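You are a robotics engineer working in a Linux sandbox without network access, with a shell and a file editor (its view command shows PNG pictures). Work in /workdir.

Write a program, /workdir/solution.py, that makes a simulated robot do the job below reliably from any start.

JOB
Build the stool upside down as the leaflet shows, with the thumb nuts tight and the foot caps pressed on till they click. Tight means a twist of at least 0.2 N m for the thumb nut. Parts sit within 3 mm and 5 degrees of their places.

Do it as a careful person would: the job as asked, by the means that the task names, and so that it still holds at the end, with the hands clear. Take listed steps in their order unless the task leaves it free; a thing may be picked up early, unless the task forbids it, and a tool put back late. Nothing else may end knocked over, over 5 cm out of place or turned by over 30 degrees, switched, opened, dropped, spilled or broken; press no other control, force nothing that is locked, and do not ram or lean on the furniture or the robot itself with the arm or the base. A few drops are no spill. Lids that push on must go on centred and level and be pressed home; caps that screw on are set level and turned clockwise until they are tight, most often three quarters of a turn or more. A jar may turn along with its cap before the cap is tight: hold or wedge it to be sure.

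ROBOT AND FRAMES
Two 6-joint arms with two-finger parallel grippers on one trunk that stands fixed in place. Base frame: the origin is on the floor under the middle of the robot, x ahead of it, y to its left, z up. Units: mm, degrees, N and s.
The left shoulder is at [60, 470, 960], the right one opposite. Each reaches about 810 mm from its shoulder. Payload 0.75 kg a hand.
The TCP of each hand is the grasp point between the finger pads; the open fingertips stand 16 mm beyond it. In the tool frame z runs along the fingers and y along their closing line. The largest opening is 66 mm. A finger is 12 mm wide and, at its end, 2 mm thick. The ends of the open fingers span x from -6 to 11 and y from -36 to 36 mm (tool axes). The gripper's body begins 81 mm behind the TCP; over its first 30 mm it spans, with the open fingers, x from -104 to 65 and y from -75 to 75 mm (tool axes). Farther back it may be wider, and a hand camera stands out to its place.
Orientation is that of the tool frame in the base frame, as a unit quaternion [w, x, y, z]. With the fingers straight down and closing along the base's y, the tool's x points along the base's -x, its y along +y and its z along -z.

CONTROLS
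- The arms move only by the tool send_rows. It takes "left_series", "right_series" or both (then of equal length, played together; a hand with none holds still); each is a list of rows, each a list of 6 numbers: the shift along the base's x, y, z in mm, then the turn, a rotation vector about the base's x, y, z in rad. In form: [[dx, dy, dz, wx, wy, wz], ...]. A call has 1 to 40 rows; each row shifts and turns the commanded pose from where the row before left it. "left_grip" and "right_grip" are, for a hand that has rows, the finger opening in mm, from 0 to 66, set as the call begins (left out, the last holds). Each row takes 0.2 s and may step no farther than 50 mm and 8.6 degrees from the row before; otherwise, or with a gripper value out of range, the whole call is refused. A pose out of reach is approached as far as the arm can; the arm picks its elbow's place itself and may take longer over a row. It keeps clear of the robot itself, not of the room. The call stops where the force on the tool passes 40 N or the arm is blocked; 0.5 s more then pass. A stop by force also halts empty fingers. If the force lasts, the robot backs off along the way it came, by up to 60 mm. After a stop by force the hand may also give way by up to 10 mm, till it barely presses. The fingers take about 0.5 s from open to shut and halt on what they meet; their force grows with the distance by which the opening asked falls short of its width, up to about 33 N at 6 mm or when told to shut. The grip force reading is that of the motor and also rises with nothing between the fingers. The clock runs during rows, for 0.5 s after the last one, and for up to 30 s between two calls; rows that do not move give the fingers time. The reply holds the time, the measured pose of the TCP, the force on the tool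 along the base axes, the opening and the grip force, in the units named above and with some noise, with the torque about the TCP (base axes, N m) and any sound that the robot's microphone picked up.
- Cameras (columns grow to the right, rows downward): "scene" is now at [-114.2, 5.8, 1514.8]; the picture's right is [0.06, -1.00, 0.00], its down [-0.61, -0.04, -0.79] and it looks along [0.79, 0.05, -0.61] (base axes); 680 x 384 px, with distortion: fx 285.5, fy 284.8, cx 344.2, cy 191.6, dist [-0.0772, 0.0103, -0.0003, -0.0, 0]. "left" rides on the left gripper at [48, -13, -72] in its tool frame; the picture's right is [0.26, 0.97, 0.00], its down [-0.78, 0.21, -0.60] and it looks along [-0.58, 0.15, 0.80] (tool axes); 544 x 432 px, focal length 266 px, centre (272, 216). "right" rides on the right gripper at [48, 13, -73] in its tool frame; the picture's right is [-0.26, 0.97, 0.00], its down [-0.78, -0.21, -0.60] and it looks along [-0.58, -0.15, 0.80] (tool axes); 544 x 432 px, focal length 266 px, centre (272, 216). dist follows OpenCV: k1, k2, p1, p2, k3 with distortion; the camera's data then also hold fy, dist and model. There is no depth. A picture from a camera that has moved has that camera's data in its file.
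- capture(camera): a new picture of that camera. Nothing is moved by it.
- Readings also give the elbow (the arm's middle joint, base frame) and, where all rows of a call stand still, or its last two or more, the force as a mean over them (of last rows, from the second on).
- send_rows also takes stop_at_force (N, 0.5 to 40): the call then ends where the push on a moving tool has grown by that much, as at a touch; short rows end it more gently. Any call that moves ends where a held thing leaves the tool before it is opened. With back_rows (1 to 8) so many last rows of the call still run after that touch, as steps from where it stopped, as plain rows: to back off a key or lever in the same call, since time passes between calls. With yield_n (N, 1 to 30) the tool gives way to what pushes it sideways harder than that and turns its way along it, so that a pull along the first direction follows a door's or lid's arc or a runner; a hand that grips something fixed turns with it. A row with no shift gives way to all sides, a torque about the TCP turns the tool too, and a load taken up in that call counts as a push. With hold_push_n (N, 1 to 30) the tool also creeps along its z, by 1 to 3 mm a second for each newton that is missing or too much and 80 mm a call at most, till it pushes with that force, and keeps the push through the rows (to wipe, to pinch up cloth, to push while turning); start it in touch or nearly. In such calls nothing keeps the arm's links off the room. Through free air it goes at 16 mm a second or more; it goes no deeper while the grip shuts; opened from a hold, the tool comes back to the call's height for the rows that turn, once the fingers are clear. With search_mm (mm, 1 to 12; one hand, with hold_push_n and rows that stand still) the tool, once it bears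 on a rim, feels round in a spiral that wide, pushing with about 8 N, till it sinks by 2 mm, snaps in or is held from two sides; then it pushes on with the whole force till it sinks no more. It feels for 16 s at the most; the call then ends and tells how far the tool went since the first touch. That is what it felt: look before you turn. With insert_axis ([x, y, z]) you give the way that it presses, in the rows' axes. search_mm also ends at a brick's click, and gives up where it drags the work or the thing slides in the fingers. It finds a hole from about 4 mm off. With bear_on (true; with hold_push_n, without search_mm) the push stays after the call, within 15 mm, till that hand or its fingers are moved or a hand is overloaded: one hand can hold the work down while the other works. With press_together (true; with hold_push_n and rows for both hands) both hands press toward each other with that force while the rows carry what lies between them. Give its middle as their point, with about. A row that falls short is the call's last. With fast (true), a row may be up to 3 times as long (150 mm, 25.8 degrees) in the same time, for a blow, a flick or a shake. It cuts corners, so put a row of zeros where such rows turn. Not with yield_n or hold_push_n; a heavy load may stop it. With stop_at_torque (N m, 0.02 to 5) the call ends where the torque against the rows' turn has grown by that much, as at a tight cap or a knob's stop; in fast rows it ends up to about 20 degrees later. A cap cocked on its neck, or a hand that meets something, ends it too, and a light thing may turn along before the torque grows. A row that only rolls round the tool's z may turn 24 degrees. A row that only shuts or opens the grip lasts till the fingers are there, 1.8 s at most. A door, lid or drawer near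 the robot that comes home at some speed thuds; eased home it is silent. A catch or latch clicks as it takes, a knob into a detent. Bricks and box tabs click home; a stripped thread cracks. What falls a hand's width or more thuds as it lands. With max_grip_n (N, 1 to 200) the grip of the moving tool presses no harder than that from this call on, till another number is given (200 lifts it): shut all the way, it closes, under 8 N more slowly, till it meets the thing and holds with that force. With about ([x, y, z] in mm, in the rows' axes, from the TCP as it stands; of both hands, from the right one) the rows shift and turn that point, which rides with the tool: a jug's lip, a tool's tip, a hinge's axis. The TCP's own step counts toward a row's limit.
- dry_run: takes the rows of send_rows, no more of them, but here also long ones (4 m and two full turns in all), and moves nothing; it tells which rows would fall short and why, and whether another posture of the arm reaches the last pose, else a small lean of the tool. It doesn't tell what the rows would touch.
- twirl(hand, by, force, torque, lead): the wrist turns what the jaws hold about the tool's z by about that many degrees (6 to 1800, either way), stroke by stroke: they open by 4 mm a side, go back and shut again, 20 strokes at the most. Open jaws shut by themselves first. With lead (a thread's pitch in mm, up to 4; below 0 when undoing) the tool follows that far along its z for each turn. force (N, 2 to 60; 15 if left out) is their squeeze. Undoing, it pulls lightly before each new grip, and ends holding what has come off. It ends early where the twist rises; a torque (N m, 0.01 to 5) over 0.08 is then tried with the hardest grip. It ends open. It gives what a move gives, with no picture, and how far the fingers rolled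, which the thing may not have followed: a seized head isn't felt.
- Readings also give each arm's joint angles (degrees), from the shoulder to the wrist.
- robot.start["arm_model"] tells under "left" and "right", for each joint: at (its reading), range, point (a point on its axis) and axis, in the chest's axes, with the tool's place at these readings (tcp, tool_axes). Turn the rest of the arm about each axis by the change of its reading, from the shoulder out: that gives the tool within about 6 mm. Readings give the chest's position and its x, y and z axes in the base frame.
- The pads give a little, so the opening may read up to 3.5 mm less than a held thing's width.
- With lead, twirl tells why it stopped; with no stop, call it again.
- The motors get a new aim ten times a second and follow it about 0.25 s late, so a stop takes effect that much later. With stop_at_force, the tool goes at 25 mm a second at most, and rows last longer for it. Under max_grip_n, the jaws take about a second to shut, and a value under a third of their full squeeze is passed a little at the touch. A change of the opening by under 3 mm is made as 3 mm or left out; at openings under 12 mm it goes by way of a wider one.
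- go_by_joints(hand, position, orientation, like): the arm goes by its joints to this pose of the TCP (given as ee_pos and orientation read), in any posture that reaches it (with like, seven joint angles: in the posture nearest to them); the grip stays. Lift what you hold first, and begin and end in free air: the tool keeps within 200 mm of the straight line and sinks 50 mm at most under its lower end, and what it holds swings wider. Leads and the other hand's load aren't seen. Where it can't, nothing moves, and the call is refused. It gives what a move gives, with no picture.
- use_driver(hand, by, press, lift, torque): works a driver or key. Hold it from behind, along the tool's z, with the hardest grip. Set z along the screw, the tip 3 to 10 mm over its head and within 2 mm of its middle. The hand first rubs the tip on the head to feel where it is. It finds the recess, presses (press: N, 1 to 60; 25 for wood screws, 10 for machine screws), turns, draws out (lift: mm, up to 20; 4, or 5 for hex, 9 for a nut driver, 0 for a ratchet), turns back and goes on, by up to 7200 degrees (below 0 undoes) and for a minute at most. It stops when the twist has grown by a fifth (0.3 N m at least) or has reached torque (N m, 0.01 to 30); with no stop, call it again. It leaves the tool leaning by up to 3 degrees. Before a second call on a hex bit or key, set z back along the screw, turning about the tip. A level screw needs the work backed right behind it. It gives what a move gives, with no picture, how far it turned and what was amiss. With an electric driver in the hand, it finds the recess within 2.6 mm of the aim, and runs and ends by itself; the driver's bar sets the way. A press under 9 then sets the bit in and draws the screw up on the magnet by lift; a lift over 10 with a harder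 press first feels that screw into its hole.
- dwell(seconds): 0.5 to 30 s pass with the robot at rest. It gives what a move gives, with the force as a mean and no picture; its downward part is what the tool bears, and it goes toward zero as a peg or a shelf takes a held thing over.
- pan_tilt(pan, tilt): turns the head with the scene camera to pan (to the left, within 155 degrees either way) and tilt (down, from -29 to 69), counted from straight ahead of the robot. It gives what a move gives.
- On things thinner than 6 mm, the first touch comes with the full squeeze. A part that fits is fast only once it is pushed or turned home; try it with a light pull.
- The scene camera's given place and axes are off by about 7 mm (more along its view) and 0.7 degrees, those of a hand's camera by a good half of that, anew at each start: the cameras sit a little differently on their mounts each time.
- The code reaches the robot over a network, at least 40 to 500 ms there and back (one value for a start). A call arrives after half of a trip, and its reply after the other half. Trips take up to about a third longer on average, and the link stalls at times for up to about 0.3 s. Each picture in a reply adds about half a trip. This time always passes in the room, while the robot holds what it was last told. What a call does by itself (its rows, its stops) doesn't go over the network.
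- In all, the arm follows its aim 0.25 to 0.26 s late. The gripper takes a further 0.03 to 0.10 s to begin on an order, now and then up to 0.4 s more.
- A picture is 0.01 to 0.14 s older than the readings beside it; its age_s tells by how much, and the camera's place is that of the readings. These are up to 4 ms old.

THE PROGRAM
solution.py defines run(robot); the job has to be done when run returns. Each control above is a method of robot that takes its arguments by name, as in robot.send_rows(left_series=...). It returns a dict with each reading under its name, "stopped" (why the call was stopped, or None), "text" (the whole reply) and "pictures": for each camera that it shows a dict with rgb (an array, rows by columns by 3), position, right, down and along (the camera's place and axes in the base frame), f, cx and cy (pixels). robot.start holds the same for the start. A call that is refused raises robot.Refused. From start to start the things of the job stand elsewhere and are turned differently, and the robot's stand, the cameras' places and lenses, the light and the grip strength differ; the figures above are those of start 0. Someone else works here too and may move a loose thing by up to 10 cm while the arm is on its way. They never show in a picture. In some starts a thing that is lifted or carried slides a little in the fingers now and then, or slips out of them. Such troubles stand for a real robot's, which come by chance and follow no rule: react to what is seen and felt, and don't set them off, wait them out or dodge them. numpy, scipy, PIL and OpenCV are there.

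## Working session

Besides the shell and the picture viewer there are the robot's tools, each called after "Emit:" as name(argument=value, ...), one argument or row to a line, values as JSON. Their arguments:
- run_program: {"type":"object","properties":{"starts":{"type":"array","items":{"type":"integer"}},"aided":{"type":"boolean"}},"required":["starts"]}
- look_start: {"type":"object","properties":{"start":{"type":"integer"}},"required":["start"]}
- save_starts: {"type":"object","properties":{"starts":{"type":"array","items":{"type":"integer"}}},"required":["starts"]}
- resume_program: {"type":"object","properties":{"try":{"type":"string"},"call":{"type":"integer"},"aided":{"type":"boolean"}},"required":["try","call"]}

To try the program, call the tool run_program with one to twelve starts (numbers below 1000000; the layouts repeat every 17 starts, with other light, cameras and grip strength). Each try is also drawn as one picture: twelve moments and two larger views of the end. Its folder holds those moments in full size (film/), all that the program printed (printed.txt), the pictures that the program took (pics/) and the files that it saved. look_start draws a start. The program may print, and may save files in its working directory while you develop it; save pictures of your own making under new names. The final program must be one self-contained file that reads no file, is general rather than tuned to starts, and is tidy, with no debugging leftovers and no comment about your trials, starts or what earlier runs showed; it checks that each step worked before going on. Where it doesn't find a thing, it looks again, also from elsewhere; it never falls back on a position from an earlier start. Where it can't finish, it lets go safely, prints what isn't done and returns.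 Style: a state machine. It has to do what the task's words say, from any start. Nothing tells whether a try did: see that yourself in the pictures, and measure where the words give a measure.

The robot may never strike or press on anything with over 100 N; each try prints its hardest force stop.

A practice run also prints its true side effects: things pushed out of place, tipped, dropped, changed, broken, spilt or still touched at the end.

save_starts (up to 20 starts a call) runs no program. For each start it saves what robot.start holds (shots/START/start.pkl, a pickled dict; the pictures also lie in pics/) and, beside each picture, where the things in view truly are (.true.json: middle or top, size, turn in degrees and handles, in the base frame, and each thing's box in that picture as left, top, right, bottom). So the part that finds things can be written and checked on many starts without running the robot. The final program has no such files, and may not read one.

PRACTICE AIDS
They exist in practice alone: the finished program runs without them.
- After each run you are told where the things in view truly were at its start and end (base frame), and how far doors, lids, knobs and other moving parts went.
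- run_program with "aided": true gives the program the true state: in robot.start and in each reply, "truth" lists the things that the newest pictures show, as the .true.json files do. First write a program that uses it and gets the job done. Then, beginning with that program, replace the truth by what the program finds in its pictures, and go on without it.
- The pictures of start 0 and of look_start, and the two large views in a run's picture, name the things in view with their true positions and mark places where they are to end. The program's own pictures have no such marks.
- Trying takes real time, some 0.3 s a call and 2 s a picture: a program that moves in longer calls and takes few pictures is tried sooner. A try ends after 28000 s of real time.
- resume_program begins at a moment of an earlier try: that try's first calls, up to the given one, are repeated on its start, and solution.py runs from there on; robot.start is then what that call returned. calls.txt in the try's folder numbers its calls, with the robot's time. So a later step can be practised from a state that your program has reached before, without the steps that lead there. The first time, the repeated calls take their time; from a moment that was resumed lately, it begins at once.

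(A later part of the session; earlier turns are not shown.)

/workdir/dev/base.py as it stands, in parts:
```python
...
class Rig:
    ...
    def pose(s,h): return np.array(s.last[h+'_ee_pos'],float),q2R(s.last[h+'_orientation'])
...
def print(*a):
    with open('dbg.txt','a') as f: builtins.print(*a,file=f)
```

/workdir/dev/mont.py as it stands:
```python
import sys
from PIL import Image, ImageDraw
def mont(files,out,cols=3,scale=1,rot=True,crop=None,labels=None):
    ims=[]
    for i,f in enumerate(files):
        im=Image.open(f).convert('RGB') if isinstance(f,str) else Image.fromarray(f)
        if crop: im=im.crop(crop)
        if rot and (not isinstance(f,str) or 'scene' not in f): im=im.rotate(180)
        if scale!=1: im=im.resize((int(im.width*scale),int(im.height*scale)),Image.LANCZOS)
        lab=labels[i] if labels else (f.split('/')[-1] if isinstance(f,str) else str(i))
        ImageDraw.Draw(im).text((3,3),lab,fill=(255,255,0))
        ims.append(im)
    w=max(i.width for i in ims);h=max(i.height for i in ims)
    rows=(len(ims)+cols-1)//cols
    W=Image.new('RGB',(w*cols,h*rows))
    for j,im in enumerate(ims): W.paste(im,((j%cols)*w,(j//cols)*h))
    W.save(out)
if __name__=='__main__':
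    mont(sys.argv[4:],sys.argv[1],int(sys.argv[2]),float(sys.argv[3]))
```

View /workdir/v/a.png

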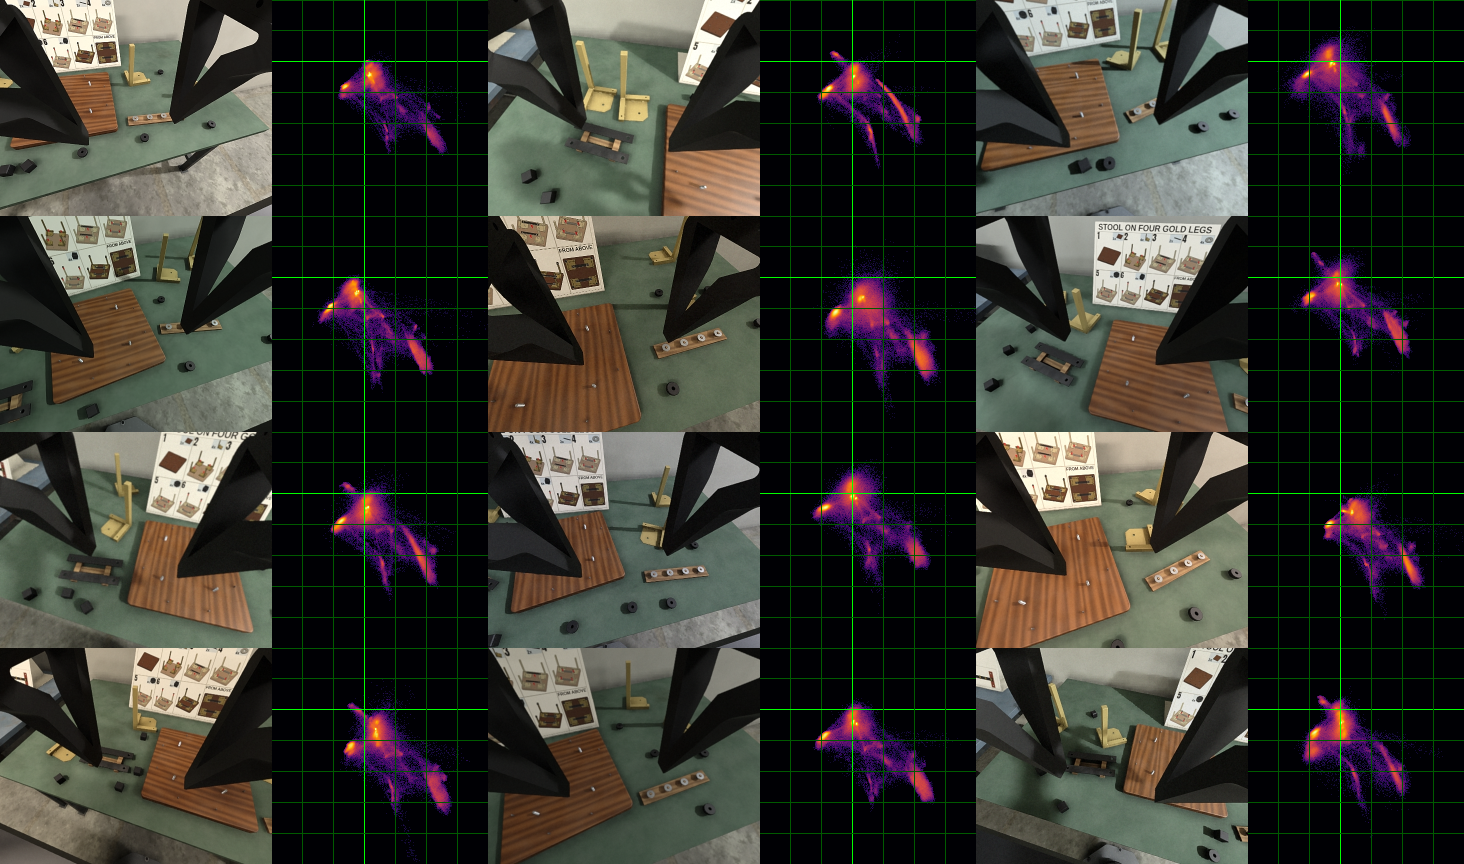

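```bash
mkdir -p /workdir/src; cd /workdir; cat > src/a_geom.py <<'EOF'
import enum
import itertools

import cv2
import numpy as np
from scipy import ndimage, optimize
from scipy.spatial.transform import Rotation

X, Y, Z = np.eye(3)
TABLE_Z = 740.0


# ---------------------------------------------------------------- geometry

def unit(v):
    return v / np.maximum(np.linalg.norm(v, axis=-1, keepdims=True), 1e-12)


def turn(vector):
    return Rotation.from_rotvec(vector).as_matrix()


def turn_of(matrix):
    return Rotation.from_matrix(matrix).as_rotvec()


def spin(axis, degrees):
    return turn(unit(np.asarray(axis, float)) * np.radians(degrees))


def wrap(degrees, period=360.0):
    return (degrees + period / 2) % period - period / 2


def heading(v):
    return np.degrees(np.arctan2(v[1], v[0]))


def sigmoid(x):
    return 0.5 + 0.5 * np.tanh(x / 2)


class Pose:
    """A rigid placement: axes as the columns of r, origin at t."""

    def __init__(self, r=None, t=(0, 0, 0)):
        self.r = np.eye(3) if r is None else np.array(r, float)
        self.t = np.array(t, float)

    @staticmethod
    def flat(x, y, z, yaw=0.0):
        return Pose(spin(Z, yaw), (x, y, z))

    def __mul__(self, other):
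        return Pose(self.r @ other.r, self.r @ other.t + self.t)

    def __call__(self, points):
        return np.asarray(points, float) @ self.r.T + self.t

    @property
    def inv(self):
        return Pose(self.r.T, -self.r.T @ self.t)

    @property
    def yaw(self):
        return heading(self.r[:, 0])

    @property
    def lean(self):
        return np.degrees(np.arccos(np.clip(self.r[2, 2], -1, 1)))

    def shifted(self, shift):
        return Pose(self.r, self.t + shift)

    def nudged(self, twist):
        """Shifted and turned about its own origin, along the parent's axes."""
        return Pose(turn(twist[3:]) @ self.r, self.t + twist[:3])

    def minus(self, other):
        return np.r_[self.t - other.t, turn_of(self.r @ other.r.T)]


# ---------------------------------------------------------------- shapes

def circle(radius, centre=(0, 0), sides=32):
    a = np.arange(sides) * 2 * np.pi / sides
    return np.c_[np.cos(a), np.sin(a)] * radius * (1 + 3.3 / sides ** 2) + centre


def oblong(x0, x1, y0, y1):
    return np.array([[x0, y0], [x1, y0], [x1, y1], [x0, y1]], float)


def rounded_square(half, radius, steps=5):
    corners = []
    for k in range(4):
        a = np.radians(90 * k + np.linspace(0, 90, steps))
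        centre = (half - radius) * np.sign([np.cos(a[1]), np.sin(a[1])])
        corners.append(centre + radius * np.c_[np.cos(a), np.sin(a)])
    return np.vstack(corners)


class Solid:
    """A convex solid made of like outlines stacked along z."""

    def __init__(self, levels, paint, creases=False):
        self.paint = paint
        v = np.array([np.c_[ring, np.full(len(ring), z)] for ring, z in levels])
        m, n, _ = v.shape
        ahead = np.roll(v, -1, axis=1)
        sides = unit(np.cross(ahead[:-1] - v[:-1], v[1:] - v[:-1])).reshape(-1, 3)
        self.normals = np.vstack([sides, -Z, Z])
        self.offsets = np.r_[np.sum(sides * v[:-1].reshape(-1, 3), 1), -v[0, 0, 2], v[-1, 0, 2]]
        face = np.arange((m - 1) * n).reshape(m - 1, n)
        below = np.vstack([np.full(n, face.size), face])
        above = np.vstack([face, np.full(n, face.size + 1)])
        self.starts = np.vstack([v.reshape(-1, 3), v[:-1].reshape(-1, 3)])
        self.ends = np.vstack([ahead.reshape(-1, 3), v[1:].reshape(-1, 3)])
        self.left = np.r_[below.ravel(), np.roll(face, 1, axis=1).ravel()]
        self.right = np.r_[above.ravel(), face.ravel()]
        bend = np.sum(self.normals[self.left] * self.normals[self.right], 1)
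        self.sharp = (bend < 0.5) & creases
        self.corners = v.reshape(-1, 3)
        self.centre = self.corners.mean(0)
        self.radius = np.linalg.norm(self.corners - self.centre, axis=1).max()

    def edges(self, eye):
        """Edges that face the eye: their numbers, and whether each is an outline."""
        facing = self.normals @ eye > self.offsets
        outline = facing[self.left] != facing[self.right]
        index = np.flatnonzero(outline | (self.sharp & facing[self.left]))
        return index, outline[index]

    def hides(self, points, eye, grow=-0.15):
        """Which of the points it hides from the eye."""
        rays = eye - points
        along = np.clip(np.sum((self.centre - points) * rays, 1) / np.sum(rays ** 2, 1), 0, 1)
        gap = np.linalg.norm(points + along[:, None] * rays - self.centre, axis=1)
        near = np.flatnonzero(gap < self.radius + abs(grow))
        room = self.offsets + grow - points[near] @ self.normals.T
        rate = rays[near] @ self.normals.T
        cut = room / np.where(abs(rate) < 1e-9, 1e-9, rate)
        first = np.where(rate <= -1e-9, cut, 0).max(1, initial=0)
        last = np.where(rate > -1e-9, cut, 1).min(1, initial=1)
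        hidden = np.zeros(len(points), bool)
        hidden[near] = first < last
        return hidden


class Hole:
    """The upper rim of a hole."""

    def __init__(self, centre, radius, paint):
        self.paint = paint
        self.centre = np.array(centre, float)
        self.starts = np.c_[circle(radius, centre[:2]), np.full(32, centre[2])]
        self.ends = np.roll(self.starts, -1, axis=0)

    def edges(self, eye):
        count = len(self.starts) if eye[2] > self.centre[2] else 0
        return np.arange(count), np.zeros(count, bool)


def turned(profile, paint, centre=(0, 0), sides=32, creases=False):
    return Solid([(circle(r, centre, sides), z) for r, z in profile], paint, creases)


def prism(outline, z0, z1, paint, creases=True):
    return Solid([(outline, z0), (outline, z1)], paint, creases)
EOF
cat > dev/models.py <<'EOF'
D0=dict(seat_half=150,seat_h=22,seat_r=12,seat_bev=1.5,stud_x=73,stud_y=73,stud_r=3,stud_top=42,stud_ch=0.7,pin_a=130,pin_b=53,pin_r=2,pin_top=32,pin_cone=3,pin_tip=0.8,
        tube=16,rail=88,rail_h=16,post=178,plate=80,plate_t=3,plate_cut=15,hole=57,hole_r=3.5,pinh=77,pinh_r=2.5)
def seat_model(d):
    h,r,b,H=d['seat_half'],d['seat_r'],d['seat_bev'],d['seat_h']
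    m=[Solid([(rounded_square(h-b,r-b),0),(rounded_square(h,r),b),(rounded_square(h,r),H-b),(rounded_square(h-b,r-b),H)],'wood')]
    for sx,sy in itertools.product((1,-1),(1,-1)):
        m.append(turned([(d['stud_r'],H),(d['stud_r'],d['stud_top']-d['stud_ch']),(d['stud_r']-d['stud_ch'],d['stud_top'])],'steel',(sx*d['stud_x'],sy*d['stud_y']),16))
        for a,bb in((d['pin_a'],d['pin_b']),(d['pin_b'],d['pin_a'])):
            m.append(turned([(d['pin_r'],H),(d['pin_r'],d['pin_top']-d['pin_cone']),(d['pin_tip'],d['pin_top'])],'steel',(sx*a,sy*bb),12))
    return m
def leg_model(d):
    t=d['tube']/2;L=d['rail'];P=d['plate'];c=d['plate_cut']
    return [prism(oblong(-t,t,-t,t),0,d['post'],'gold'),prism(oblong(t,L,-t,t),0,d['rail_h'],'gold'),prism(oblong(-t,t,t,L),0,d['rail_h'],'gold'),
        prism(np.array([[t,t],[P,t],[P,P-c],[P-c,P],[t,P]]),0,d['plate_t'],'gold',False),
        Hole((d['hole'],d['hole'],d['plate_t']),d['hole_r'],'gold'),Hole((d['pinh'],0,d['rail_h']),d['pinh_r'],'gold'),Hole((0,d['pinh'],d['rail_h']),d['pinh_r'],'gold')]
EOF
cat > src/b_pic.py <<'EOF'


# ---------------------------------------------------------------- pictures

TABLE_CHROMA = np.array([-0.17, -0.10])


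class Picture:
    """A pinhole picture, with the likelihood of each material at each pixel."""

    def __init__(self, data, cast=None):
        self.f = float(data["f"])
        self.centre = np.array([data["cx"], data["cy"]]) - 0.5
        axes = np.array([data["right"], data["down"], data["along"]], float).T
        self.given = Pose(Rotation.from_matrix(axes).as_matrix(), data["position"])
        self.pose = self.given
        rgb = np.asarray(data["rgb"])
        self.size = np.array(rgb.shape[1::-1])
        if data.get("dist") is not None:
            lens = np.array([[self.f, 0, self.centre[0]], [0, data.get("fy", self.f), self.centre[1]], [0, 0, 1]])
            ideal = lens.copy()
            ideal[1, 1] = self.f
            rgb = cv2.undistort(rgb, lens, np.asarray(data["dist"], float), None, ideal)
        self.rgb = rgb.astype(np.float32)
        self.smooth = cv2.GaussianBlur(self.rgb, (0, 0), 0.6)
        self.blocked = np.zeros(rgb.shape[:2], np.uint8)
        self._sort_colours(cast)

    def _sort_colours(self, cast):
        soft = cv2.GaussianBlur(self.rgb, (0, 0), 0.9) + 4
        chroma = np.log(soft[..., [0, 2]] / soft[..., 1:2])
        self.grey = soft.mean(2)
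        guess = TABLE_CHROMA + ((0.0, -0.09) if cast is None else cast)
        lit = (self.grey > 45) & (chroma[..., 0] < guess[0] + 0.09)
        greens = chroma[lit & (np.linalg.norm(chroma - guess, axis=2) < 0.17)]
        self.cast = guess - TABLE_CHROMA
        if len(greens) > 4000:
            guess = np.median(greens, 0)
            self.cast = np.median(greens[np.linalg.norm(greens - guess, axis=1) < 0.07], 0) - TABLE_CHROMA
        red, blue = np.moveaxis(chroma - self.cast.astype(np.float32), 2, 0)
        green = sigmoid((-red - 0.075) / 0.02)
        wood = sigmoid((red - 0.10) / 0.025) * sigmoid((red + 0.52 * blue) / 0.018)
        gold = sigmoid((-blue - 0.17) / 0.03) * sigmoid((red + 0.03) / 0.025) * (1 - wood)
        neutral = np.clip(1 - green - wood - gold, 0, 1)
        self.level = float(np.percentile(self.grey[green > 0.5], 70)) if np.sum(green > 0.5) > 4000 else 110.0
        self.paint = {"green": green, "wood": wood, "gold": gold, "steel": neutral,
                      "black": (1 - green) * sigmoid((0.62 * self.level - self.grey) / 6) * (1 - wood * (self.grey > 30)),
                      "finger": sigmoid((0.55 * self.level - self.grey) / 6) * np.maximum(neutral, self.grey < 22)}

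    def project(self, points, pose=None):
        seen = (pose or self.pose).inv(points)
        return seen[..., :2] / np.maximum(seen[..., 2:], 1e-3) * self.f + self.centre

    def rays(self, pixels):
        flat = (np.asarray(pixels, float) - self.centre) / self.f
        return np.concatenate([flat, np.ones_like(flat[..., :1])], -1) @ self.pose.r.T

    def on_level(self, pixels, z):
        rays = self.rays(pixels)
        return self.pose.t + rays * ((z - self.pose.t[2]) / np.minimum(rays[..., 2:], -1e-3))

    def shows(self, pixels, margin=3):
        inside = np.all((pixels > margin) & (pixels < self.size - 1 - margin), -1)
        return inside & (read_at(self.blocked, pixels) == 0)

    def seek(self, pixels, normals, outline, paint, reach):
        """How far along each normal the edge lies, and how far that is to be trusted."""
        steps = np.arange(-reach - 4, reach + 4.01, 0.5)
        line = pixels[:, None] + steps[None, :, None] * normals[:, None]
        across = normals[:, None, ::-1] * (0.9, -0.9)
        colour = sum(read_at(self.smooth, line + k * across) for k in (-1, 0, 1)) / 3
        slope = np.linalg.norm(np.gradient(colour, 0.5, axis=1), axis=2)
        strength = slope / np.sqrt(colour.mean(2) + 20)
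        inner = np.cumsum(read_at(self.paint[paint], line), 1)
        drop = np.zeros_like(inner)
        drop[:, 6:-6] = (2 * inner[:, 6:-6] - inner[:, :-12] - inner[:, 12:]) / 6
        peak = (slope >= np.roll(slope, 1, 1)) & (slope > np.roll(slope, -1, 1)) & (abs(steps) <= reach)
        clear = strength / (strength + 0.8)
        merit = np.where(outline[:, None], np.clip(drop - 0.12, 0, 0.6) / 0.6 * np.sqrt(clear), 0.7 * clear * (strength > 0.3))
        merit = merit * peak * (1 - 0.5 * (steps / reach) ** 2)
        best = np.clip(merit.argmax(1), 2, len(steps) - 3)
        rows = np.arange(len(pixels))
        before, top, after = (slope[rows, best + k] for k in (-2, 0, 2))
        shift = steps[best] + np.clip(0.5 * (after - before) / np.maximum(2 * top - before - after, 1e-6), -0.5, 0.5)
        usable = self.shows(pixels + normals * shift[:, None])
        return shift, merit[rows, best] * usable


def read_at(image, pixels):
    flat = np.asarray(pixels, np.float32).reshape(-1, 2)
    count = len(flat)
    padded = np.zeros((count // 1024 + 1, 1024, 2), np.float32)
    padded.reshape(-1, 2)[:count] = flat
    values = cv2.remap(image, padded, None, cv2.INTER_LINEAR, borderMode=cv2.BORDER_REPLICATE)
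    return values.reshape((-1,) + image.shape[2:])[:count].reshape(np.shape(pixels)[:-1] + image.shape[2:])
EOF
python3 dev/mont.py v/a.png 3 0.9 $(ls runs/006_start1/pics/*_left.png | sed -n '27,35p'); grep -n grip runs/006_start1/dbg.txt | cut -c1-80 | head -3; grep "rand right" runs/006_start1/dbg.txt | cut -c1-130 | head -6
```

```text
152:grip left t 110.4 err [-2.6  3.  -6.1] [ 1.03  0.11 -0.23] F [0.5, -1.2, -0.
154:grip left t 112.0 err [-2.8  2.6 -5.9] [ 0.8   0.34 -0.23] F [-0.2, -0.1, -0
156:grip left t 113.7 err [-2.6  2.6 -5.8] [ 0.8   0.23 -0.23] F [1.0, -0.2, 0.6
rand right t 181.6 err [-1.8 -4.2  4.6] [ 0.28  0.94 -0.05] F [-2.3, -3.0, 0.1] None [] q [59.9, 23.6, 0.0, 80.1, 1.4, 49.2, 28.7]
rand right t 183.8 err [-1.   1.9 -3.4] [-0.77  2.77  0.44] F [3.0, 2.0, 0.1] None [] q [48.3, 23.9, 0.0, 82.0, 2.3, 48.6, -41.6] 
rand right t 187.3 err [-0.1 -4.1  5.8] [ 0.15 -0.31  0.17] F [0.4, -2.0, 0.4] None [] q [65.0, 32.4, 0.0, 81.4, 0.1, 41.3, 64.7] 
rand right t 190.3 err [ -2.6   0.1 -15. ] [-1.82  3.56  0.05] F [-0.1, 1.2, -2.5] None [] q [47.3, 26.7, 0.0, 80.5, 1.8, 57.6, -4
rand right t 191.6 err [-4.3 -1.9  4.8] [-1.14  2.69  0.23] F [-3.4, -2.4, 0.6] None [] q [44.9, 37.1, 0.0, 69.8, 1.4, 53.8, -71.2
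rand right t 193.1 err [  0.1  -3.7 -12.6] [-1.73  2.75  0.57] F [-0.4, 0.0, -2.1] None [] q [54.3, 37.2, 0.0, 69.8, 1.8, 60.4, -3
```

View /workdir/v/a.png

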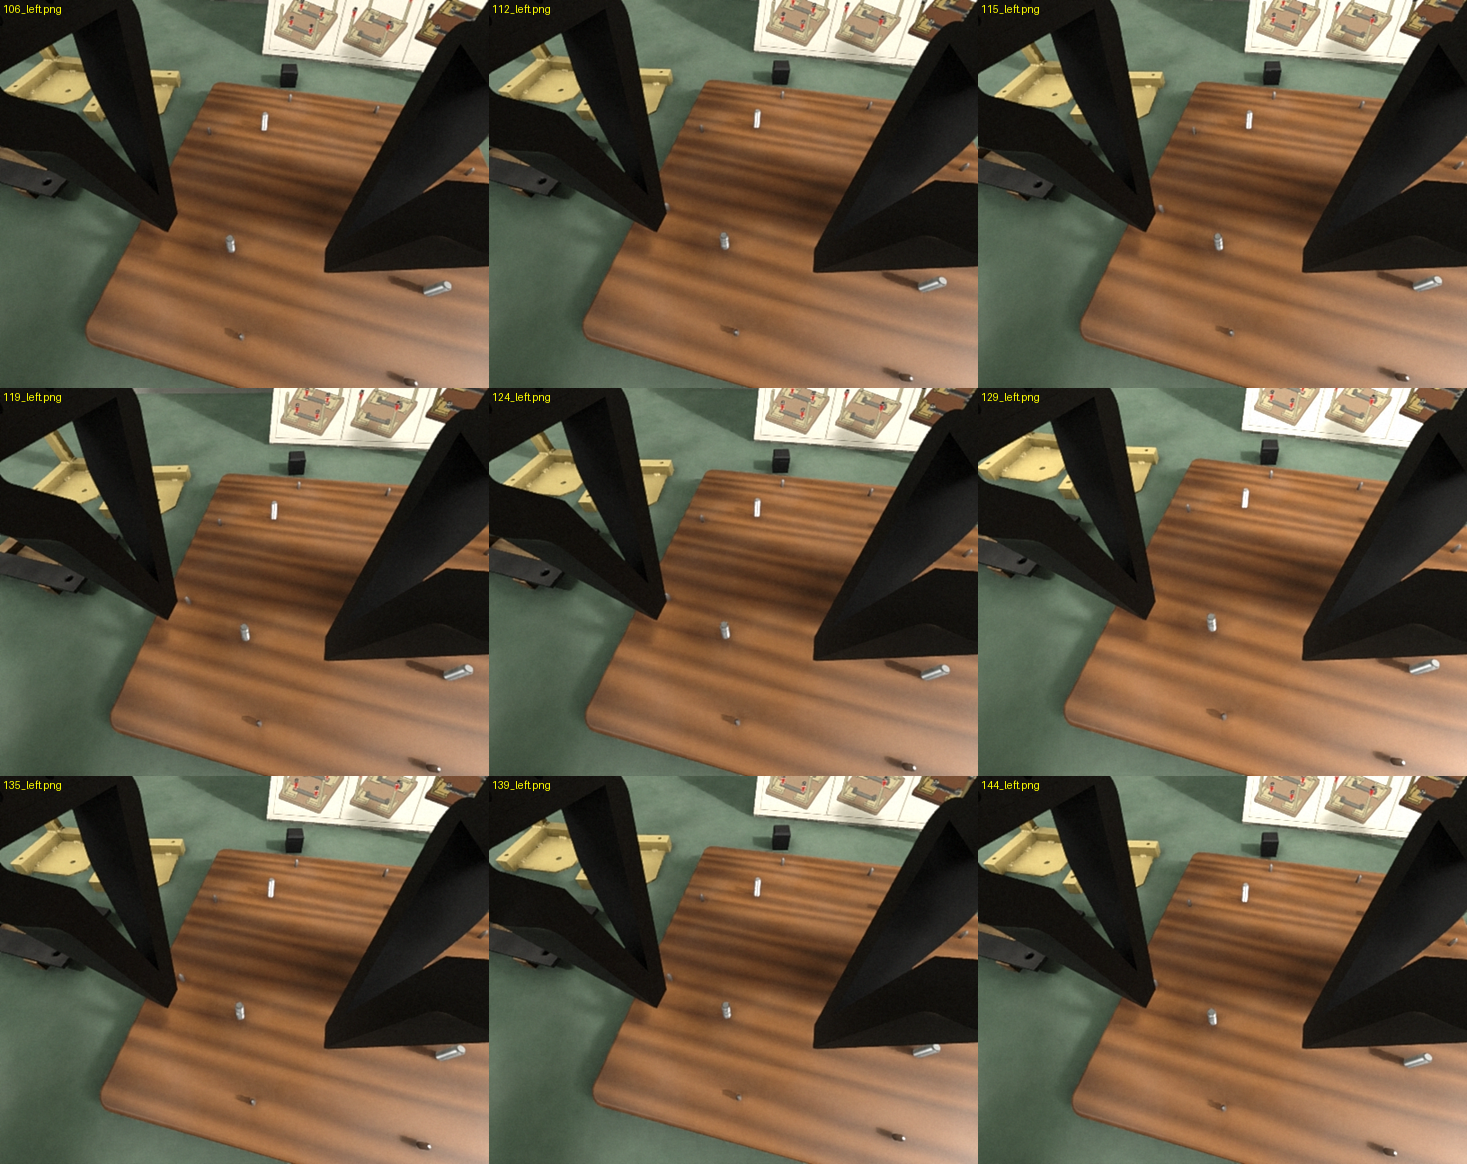

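```bash
cd /workdir; cat > src/c_fit.py <<'EOF'


# ---------------------------------------------------------------- fitting shapes to pictures

class Edges:
    """Points on a shape's edges, each with the line in a picture on which it was found."""

    def __init__(self, picture, shape, pose, reach, screens=(), step=3.0):
        eye = pose.inv(picture.pose.t)
        found = [self._sample(part, eye, picture.f / step) for part in shape]
        self.part = np.concatenate([np.full(len(f[0]), k) for k, f in enumerate(found)])
        self.edge, self.along, self.points, tangents, self.outline = (np.concatenate(c) for c in zip(*found))
        world = pose(self.points)
        self.pixels = picture.project(world)
        keep = picture.shows(self.pixels) & (picture.pose.inv(world)[:, 2] > 15)
        for other, place in [(shape, pose), *screens]:
            index = np.flatnonzero(keep)
            local, other_eye = place.inv(world[index]), place.inv(picture.pose.t)
            for part in other:
                if isinstance(part, Solid):
                    keep[index[part.hides(local, other_eye)]] = False
        ahead = picture.project(pose(self.points + 0.05 * tangents))
        normals = unit((ahead - self.pixels)[:, ::-1] * (1, -1))
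        inward = np.array([part.centre for part in shape])[self.part] - self.points
        inward = picture.project(pose(self.points + 0.05 * unit(inward))) - self.pixels
        self.normals = normals * -np.sign(np.sum(normals * inward, 1))[:, None]
        self.shift, self.weight = np.zeros((2, len(world)))
        self._keep(keep)
        paints = np.array([part.paint for part in shape])[self.part]
        for paint in np.unique(paints):
            k = paints == paint
            self.shift[k], self.weight[k] = picture.seek(self.pixels[k], self.normals[k], self.outline[k], paint, reach)
        self.expected = len(self.points)
        self._keep(self.weight > 0.05)
        self.pixels = self.pixels + self.normals * self.shift[:, None]

    @staticmethod
    def _sample(part, eye, density):
        index, outline = part.edges(eye)
        a, b = part.starts[index], part.ends[index]
        length = np.minimum(np.linalg.norm(unit(a - eye) - unit(b - eye), axis=1) * density, 60)
        ends = np.cumsum(length)
        total = length.sum()
        count = max(int(total), min(int(2.5 * total), 20))
        marks = (np.arange(count) + 0.5) * total / max(count, 1)
        k = np.searchsorted(ends, marks)
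        along = 1 - (ends[k] - marks) / length[k]
        return index[k], along, a[k] + along[:, None] * (b - a)[k], unit(b - a)[k], outline[k]

    def _keep(self, keep):
        for name in ("part", "edge", "along", "points", "outline", "pixels", "normals", "shift", "weight"):
            setattr(self, name, getattr(self, name)[keep])

    def misfit(self, picture, pose, camera=None):
        return np.sum((picture.project(pose(self.points), camera) - self.pixels) * self.normals, 1)
EOF
cat > dev/lib.py <<'EOF'
import glob,pickle,json,os,sys
for _f in sorted(glob.glob('/workdir/src/[a-c]_*.py')): exec(compile(open(_f).read(),_f,'exec'))
exec(open('/workdir/dev/models.py').read())
np.set_printoptions(precision=2,suppress=True,linewidth=200)
def q2R(q): return Rotation.from_quat([q[1],q[2],q[3],q[0]]).as_matrix()
def crude_block(p):
    m=(p.paint['finger']>0.5).astype('uint8'); m=cv2.morphologyEx(m,cv2.MORPH_OPEN,np.ones((5,5)))
    n,l,st,_=cv2.connectedComponentsWithStats(m)
    p.blocked=cv2.dilate(np.isin(l,[i for i in range(1,n) if st[i,4]>9000]).astype('uint8'),np.ones((9,9)))
def draw(p,items,k=2,cam=None):
    im=cv2.resize(p.rgb.astype('uint8'),None,fx=k,fy=k,interpolation=cv2.INTER_CUBIC)
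    for e,pose in items:
        uv=p.project(pose(e.points),cam); r=e.misfit(p,pose,cam)
        for u,rr in zip(uv,r):
            x,y=((u+.5)*k).astype(int)
            if 0<=x<im.shape[1] and 0<=y<im.shape[0]: im[y,x]=(0,255,255) if abs(rr)<.7 else (255,0,255)
    return im
def tile(ims,out,cols=2,rot=True):
    ims=[i[::-1,::-1] if rot else i for i in ims]
    h=max(i.shape[0] for i in ims);w=max(i.shape[1] for i in ims);rows=(len(ims)+cols-1)//cols
    W=np.zeros((h*rows,w*cols,3),'uint8')
    for j,i in enumerate(ims): W[j//cols*h:j//cols*h+i.shape[0],j%cols*w:j%cols*w+i.shape[1]]=i
    cv2.imwrite(out,W[...,::-1])
def load_views(run):
    L=pickle.load(open(run+'/log.pkl','rb')); V=[]; last=L[0][1]
    for tag,r in L:
        if 'left_ee_pos' in r: last=r; ltag=tag
        if tag=='cap':
            for c,d in r['pictures'].items():
                if c!='scene': V.append((c,d,last,ltag))
    return L,V
def cam_fit(p,bodies,scheds=((30,12),(20,6),(10,3),(5,1.5),(3,.7),(3,.5)),sig=np.r_[15,15,15,.08,.08,.08]):
    P0=p.pose
    for reach,sc in scheds:
        E=[(Edges(p,[q for q in m if reach<12 or q.paint!='steel'],ps,reach,[b for b in bodies if b[0] is not m or b[1] is not ps]),ps) for m,ps in bodies]
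        base=p.pose; w=np.concatenate([e.weight for e,_ in E])**.5
        def res(x):
            c=base.nudged(x); r=np.concatenate([e.misfit(p,ps,c) for e,ps in E])/sc
            return np.r_[w*np.sign(r)*np.sqrt(np.log1p(r*r)),c.minus(P0)/sig]
        p.pose=base.nudged(optimize.least_squares(res,np.zeros(6),x_scale=[1,1,1,.005,.005,.005],max_nfev=12).x)
    return E
EOF
cat > dev/ba1.py <<'EOF'
exec(open('/workdir/dev/lib.py').read())
import time
L,V=load_views('runs/006_start1')
seat=seat_model(D0); SP=Pose.flat(430,100,740,-92)
ims=[];t=time.time()
out=[]
for i,(h,d,r,tag) in enumerate(V):
    if tag not in('rand','dwell'): continue
    p=Picture(d); crude_block(p)
    E=cam_fit(p,[(seat,SP)]); e=E[0][0]; m=e.misfit(p,SP)
    dd=p.pose.minus(p.given); print(i,h,dd[:3],np.degrees(dd[3:]),e.expected,len(m),np.mean(abs(m)<.7).round(2)) if len(ims)%4==0 else 0
    ims.append(draw(p,E,2))
print(time.time()-t)
tile([ims[0],ims[5],ims[30],ims[36]],'v/a.png')
EOF
python3 dev/ba1.py
```

```text
2 left [ 2.08 18.4   3.78] [-0.76  1.88 -4.65] 286 168 0.77
51 left [ 8.79 16.31  3.71] [-1.55  2.8  -4.15] 347 209 0.73
55 left [ 3.75 13.58  8.79] [ 0.44  3.14 -4.94] 318 210 0.8
59 left [11.23  4.94 -2.54] [ 0.05  2.12 -3.88] 229 124 0.89
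63 left [10.09  3.57  3.69] [ 0.2   2.72 -4.28] 323 223 0.71
67 left [8.74 8.17 6.73] [-0.82  2.92 -4.01] 316 210 0.68
71 left [15.46 12.6  -2.07] [-2.05  3.36 -4.89] 269 145 0.69
76 right [-2.49  9.08  4.45] [-2.07 -1.71  0.96] 269 153 0.84
80 right [-4.06  9.11  2.2 ] [-1.82 -2.55  0.95] 348 201 0.83
84 right [4.81 6.89 3.82] [-1.63 -1.27  0.95] 308 185 0.8
88 right [-1.03  8.37  3.61] [-1.44 -2.15  1.59] 302 197 0.81
4.8838019371032715
```

View /workdir/v/a.png

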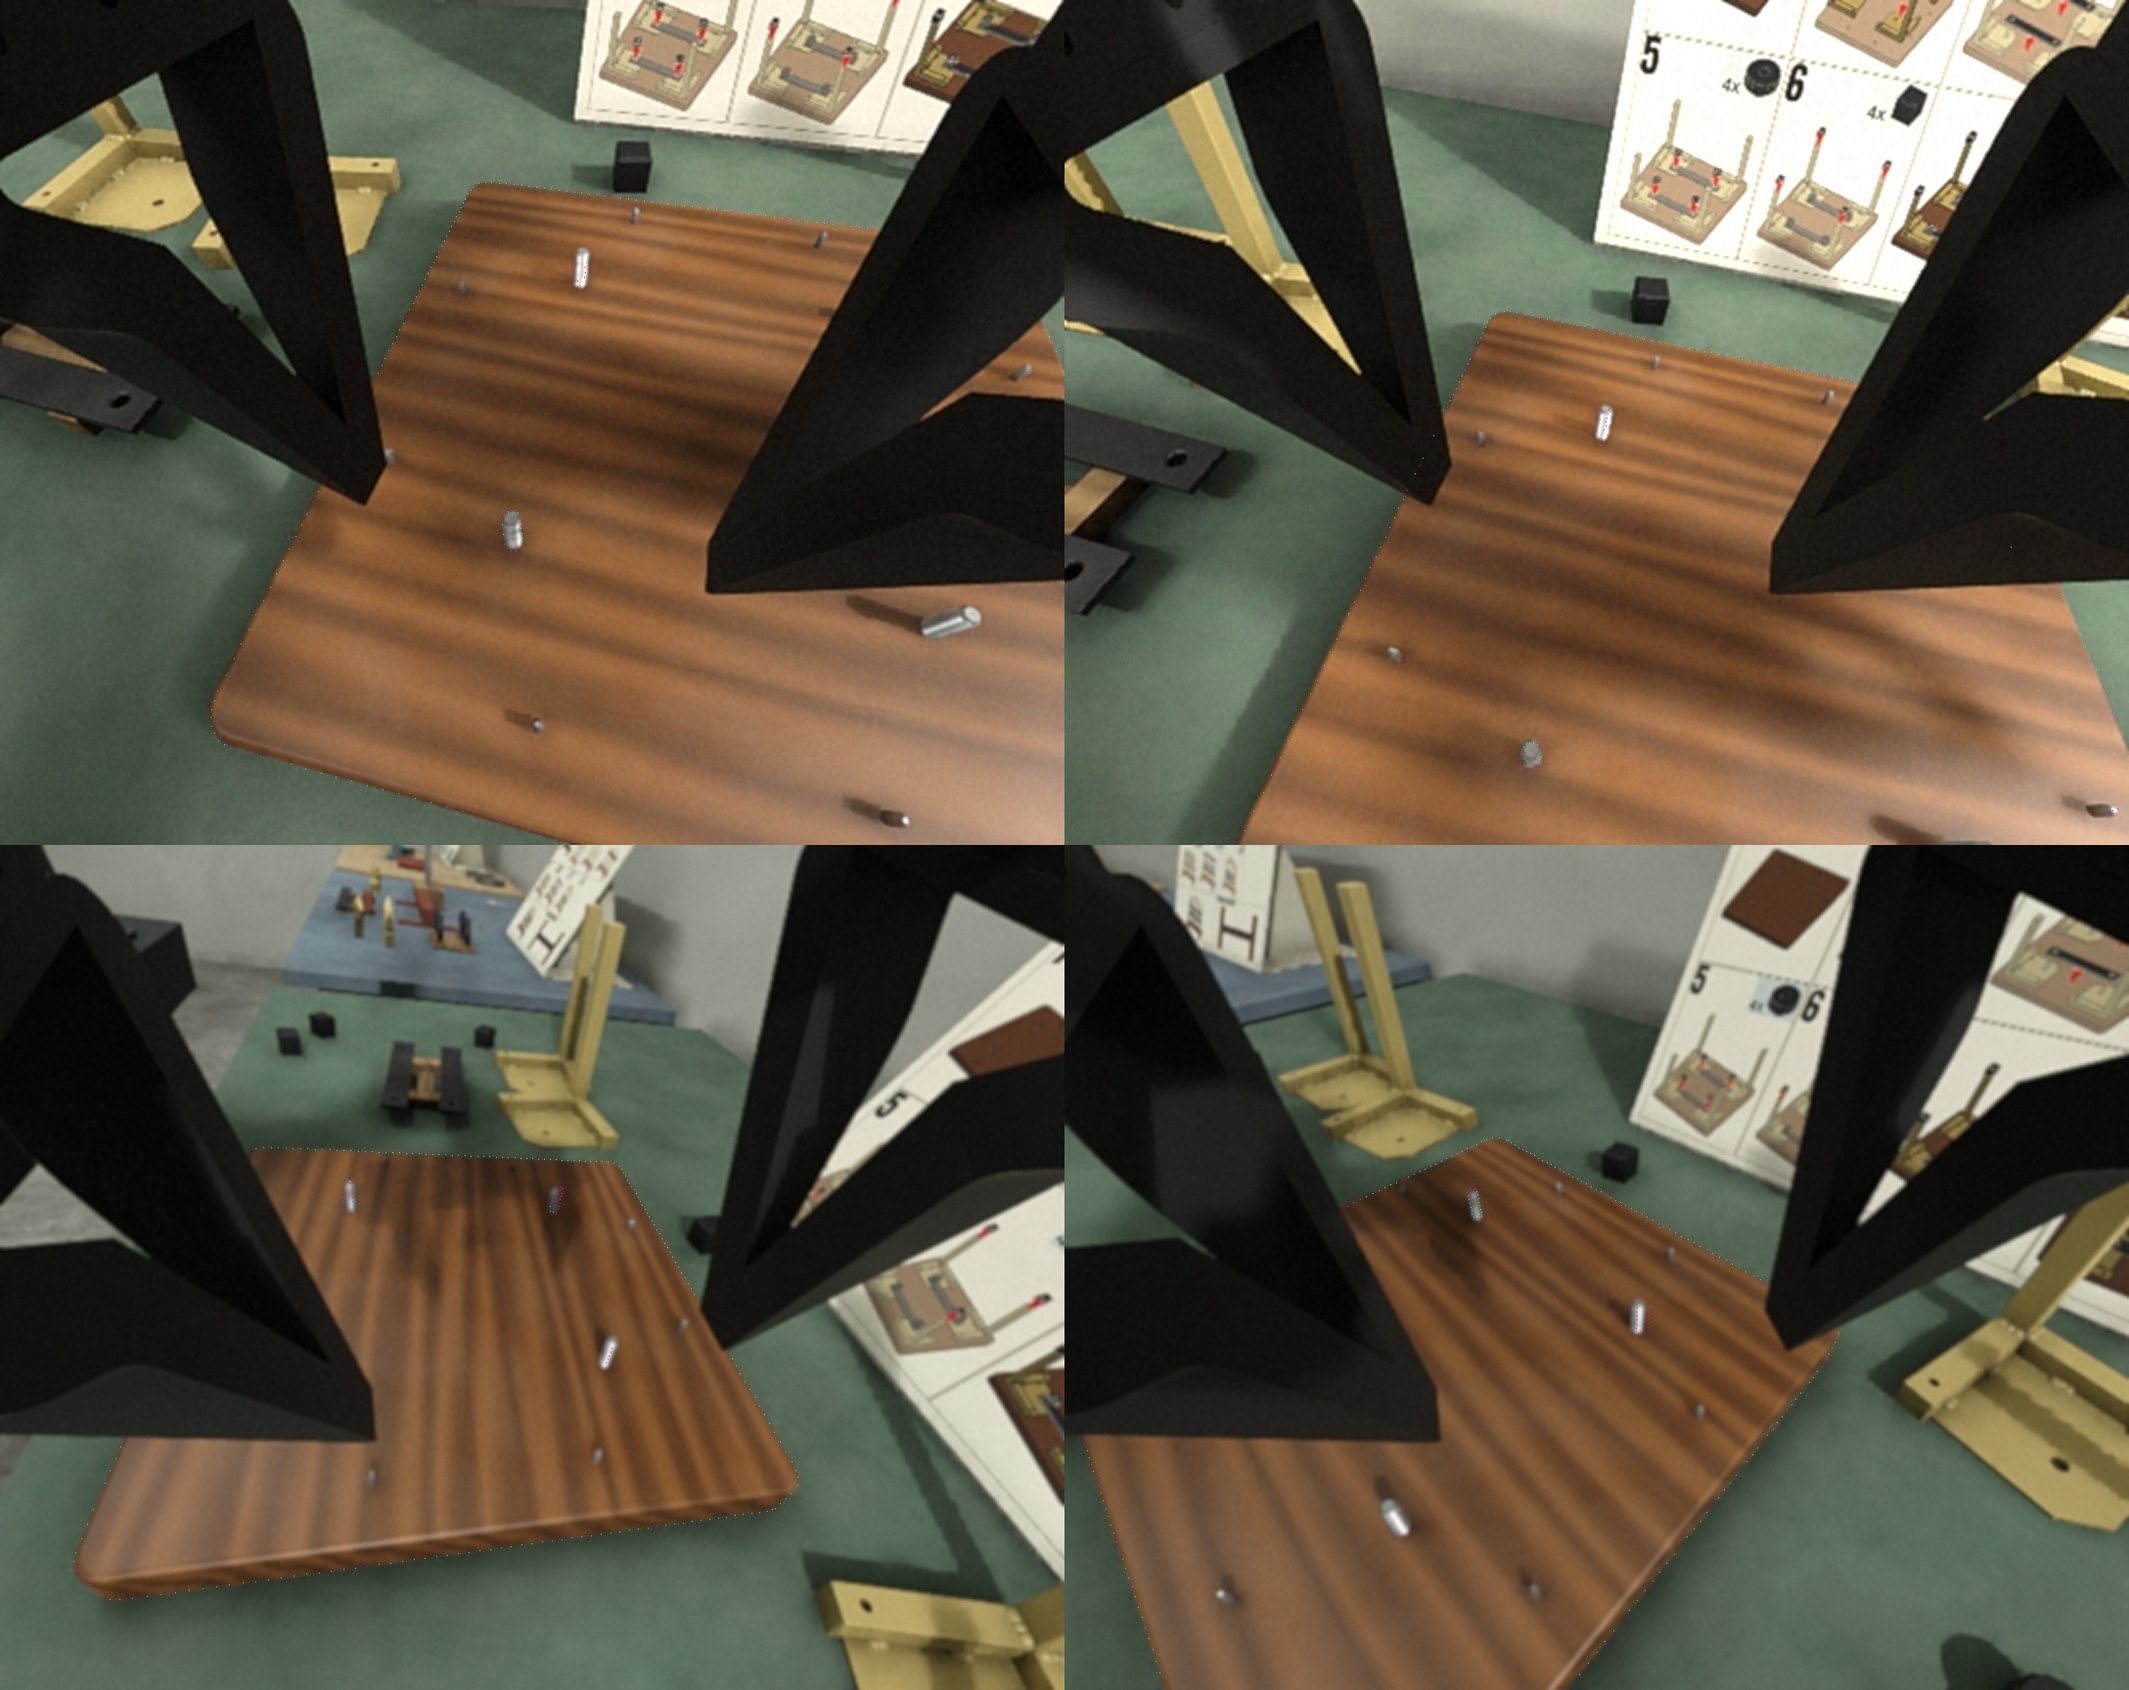

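```bash
cd /workdir; cat > dev/ba2.py <<'EOF'
exec(open('/workdir/dev/lib.py').read())
L,V=load_views('runs/006_start1'); V+=load_views('runs/003_start1')[1]
seat=seat_model(D0); SP=Pose.flat(430,100,740,-92)
P=[]
for i,(h,d,r,tag) in enumerate(V):
    if tag not in('rand','dwell'): continue
    p=Picture(d); crude_block(p); cam_fit(p,[(seat,SP)]); P.append(p)
def rect(pose,xs,ys,z,Ps,k):
    Xg,Yg=np.meshgrid(np.arange(*xs,1/k),np.arange(*ys,1/k)); W=pose(np.stack([Xg,Yg,0*Xg+z],-1)); S=0;N=1e-6
    for p in Ps:
        uv=p.project(W); ok=p.shows(uv)*1.0/np.linalg.norm(W-p.pose.t,axis=2)**3*1e7; S=S+read_at(p.rgb,uv)*ok[...,None]; N=N+ok[...,None]
    im=np.clip(S/N,0,255).astype('uint8').copy()
    for v in range(-200,200,10):
        if xs[0]<v<xs[1]: im[::4,int((v-xs[0])*k)]=255; cv2.putText(im,str(v),(int((v-xs[0])*k)-8,10),0,.3,(255,255,0))
        if ys[0]<v<ys[1]: im[int((v-ys[0])*k),::4]=255; cv2.putText(im,str(v),(0,int((v-ys[0])*k)),0,.3,(255,255,0))
    return im
LP=Pose.flat(553,346,740,-173)
tile([rect(SP,(-155,0),(-155,0),28,P,4),rect(LP,(-60,60),(-60,60),3,P[:27],5),rect(SP,(-155,0),(0,155),28,P,4),rect(LP,(-60,60),(-60,60),16,P[:27],5)],'v/a.png',rot=False)
EOF
python3 dev/ba2.py
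```

```text
(no output)
```

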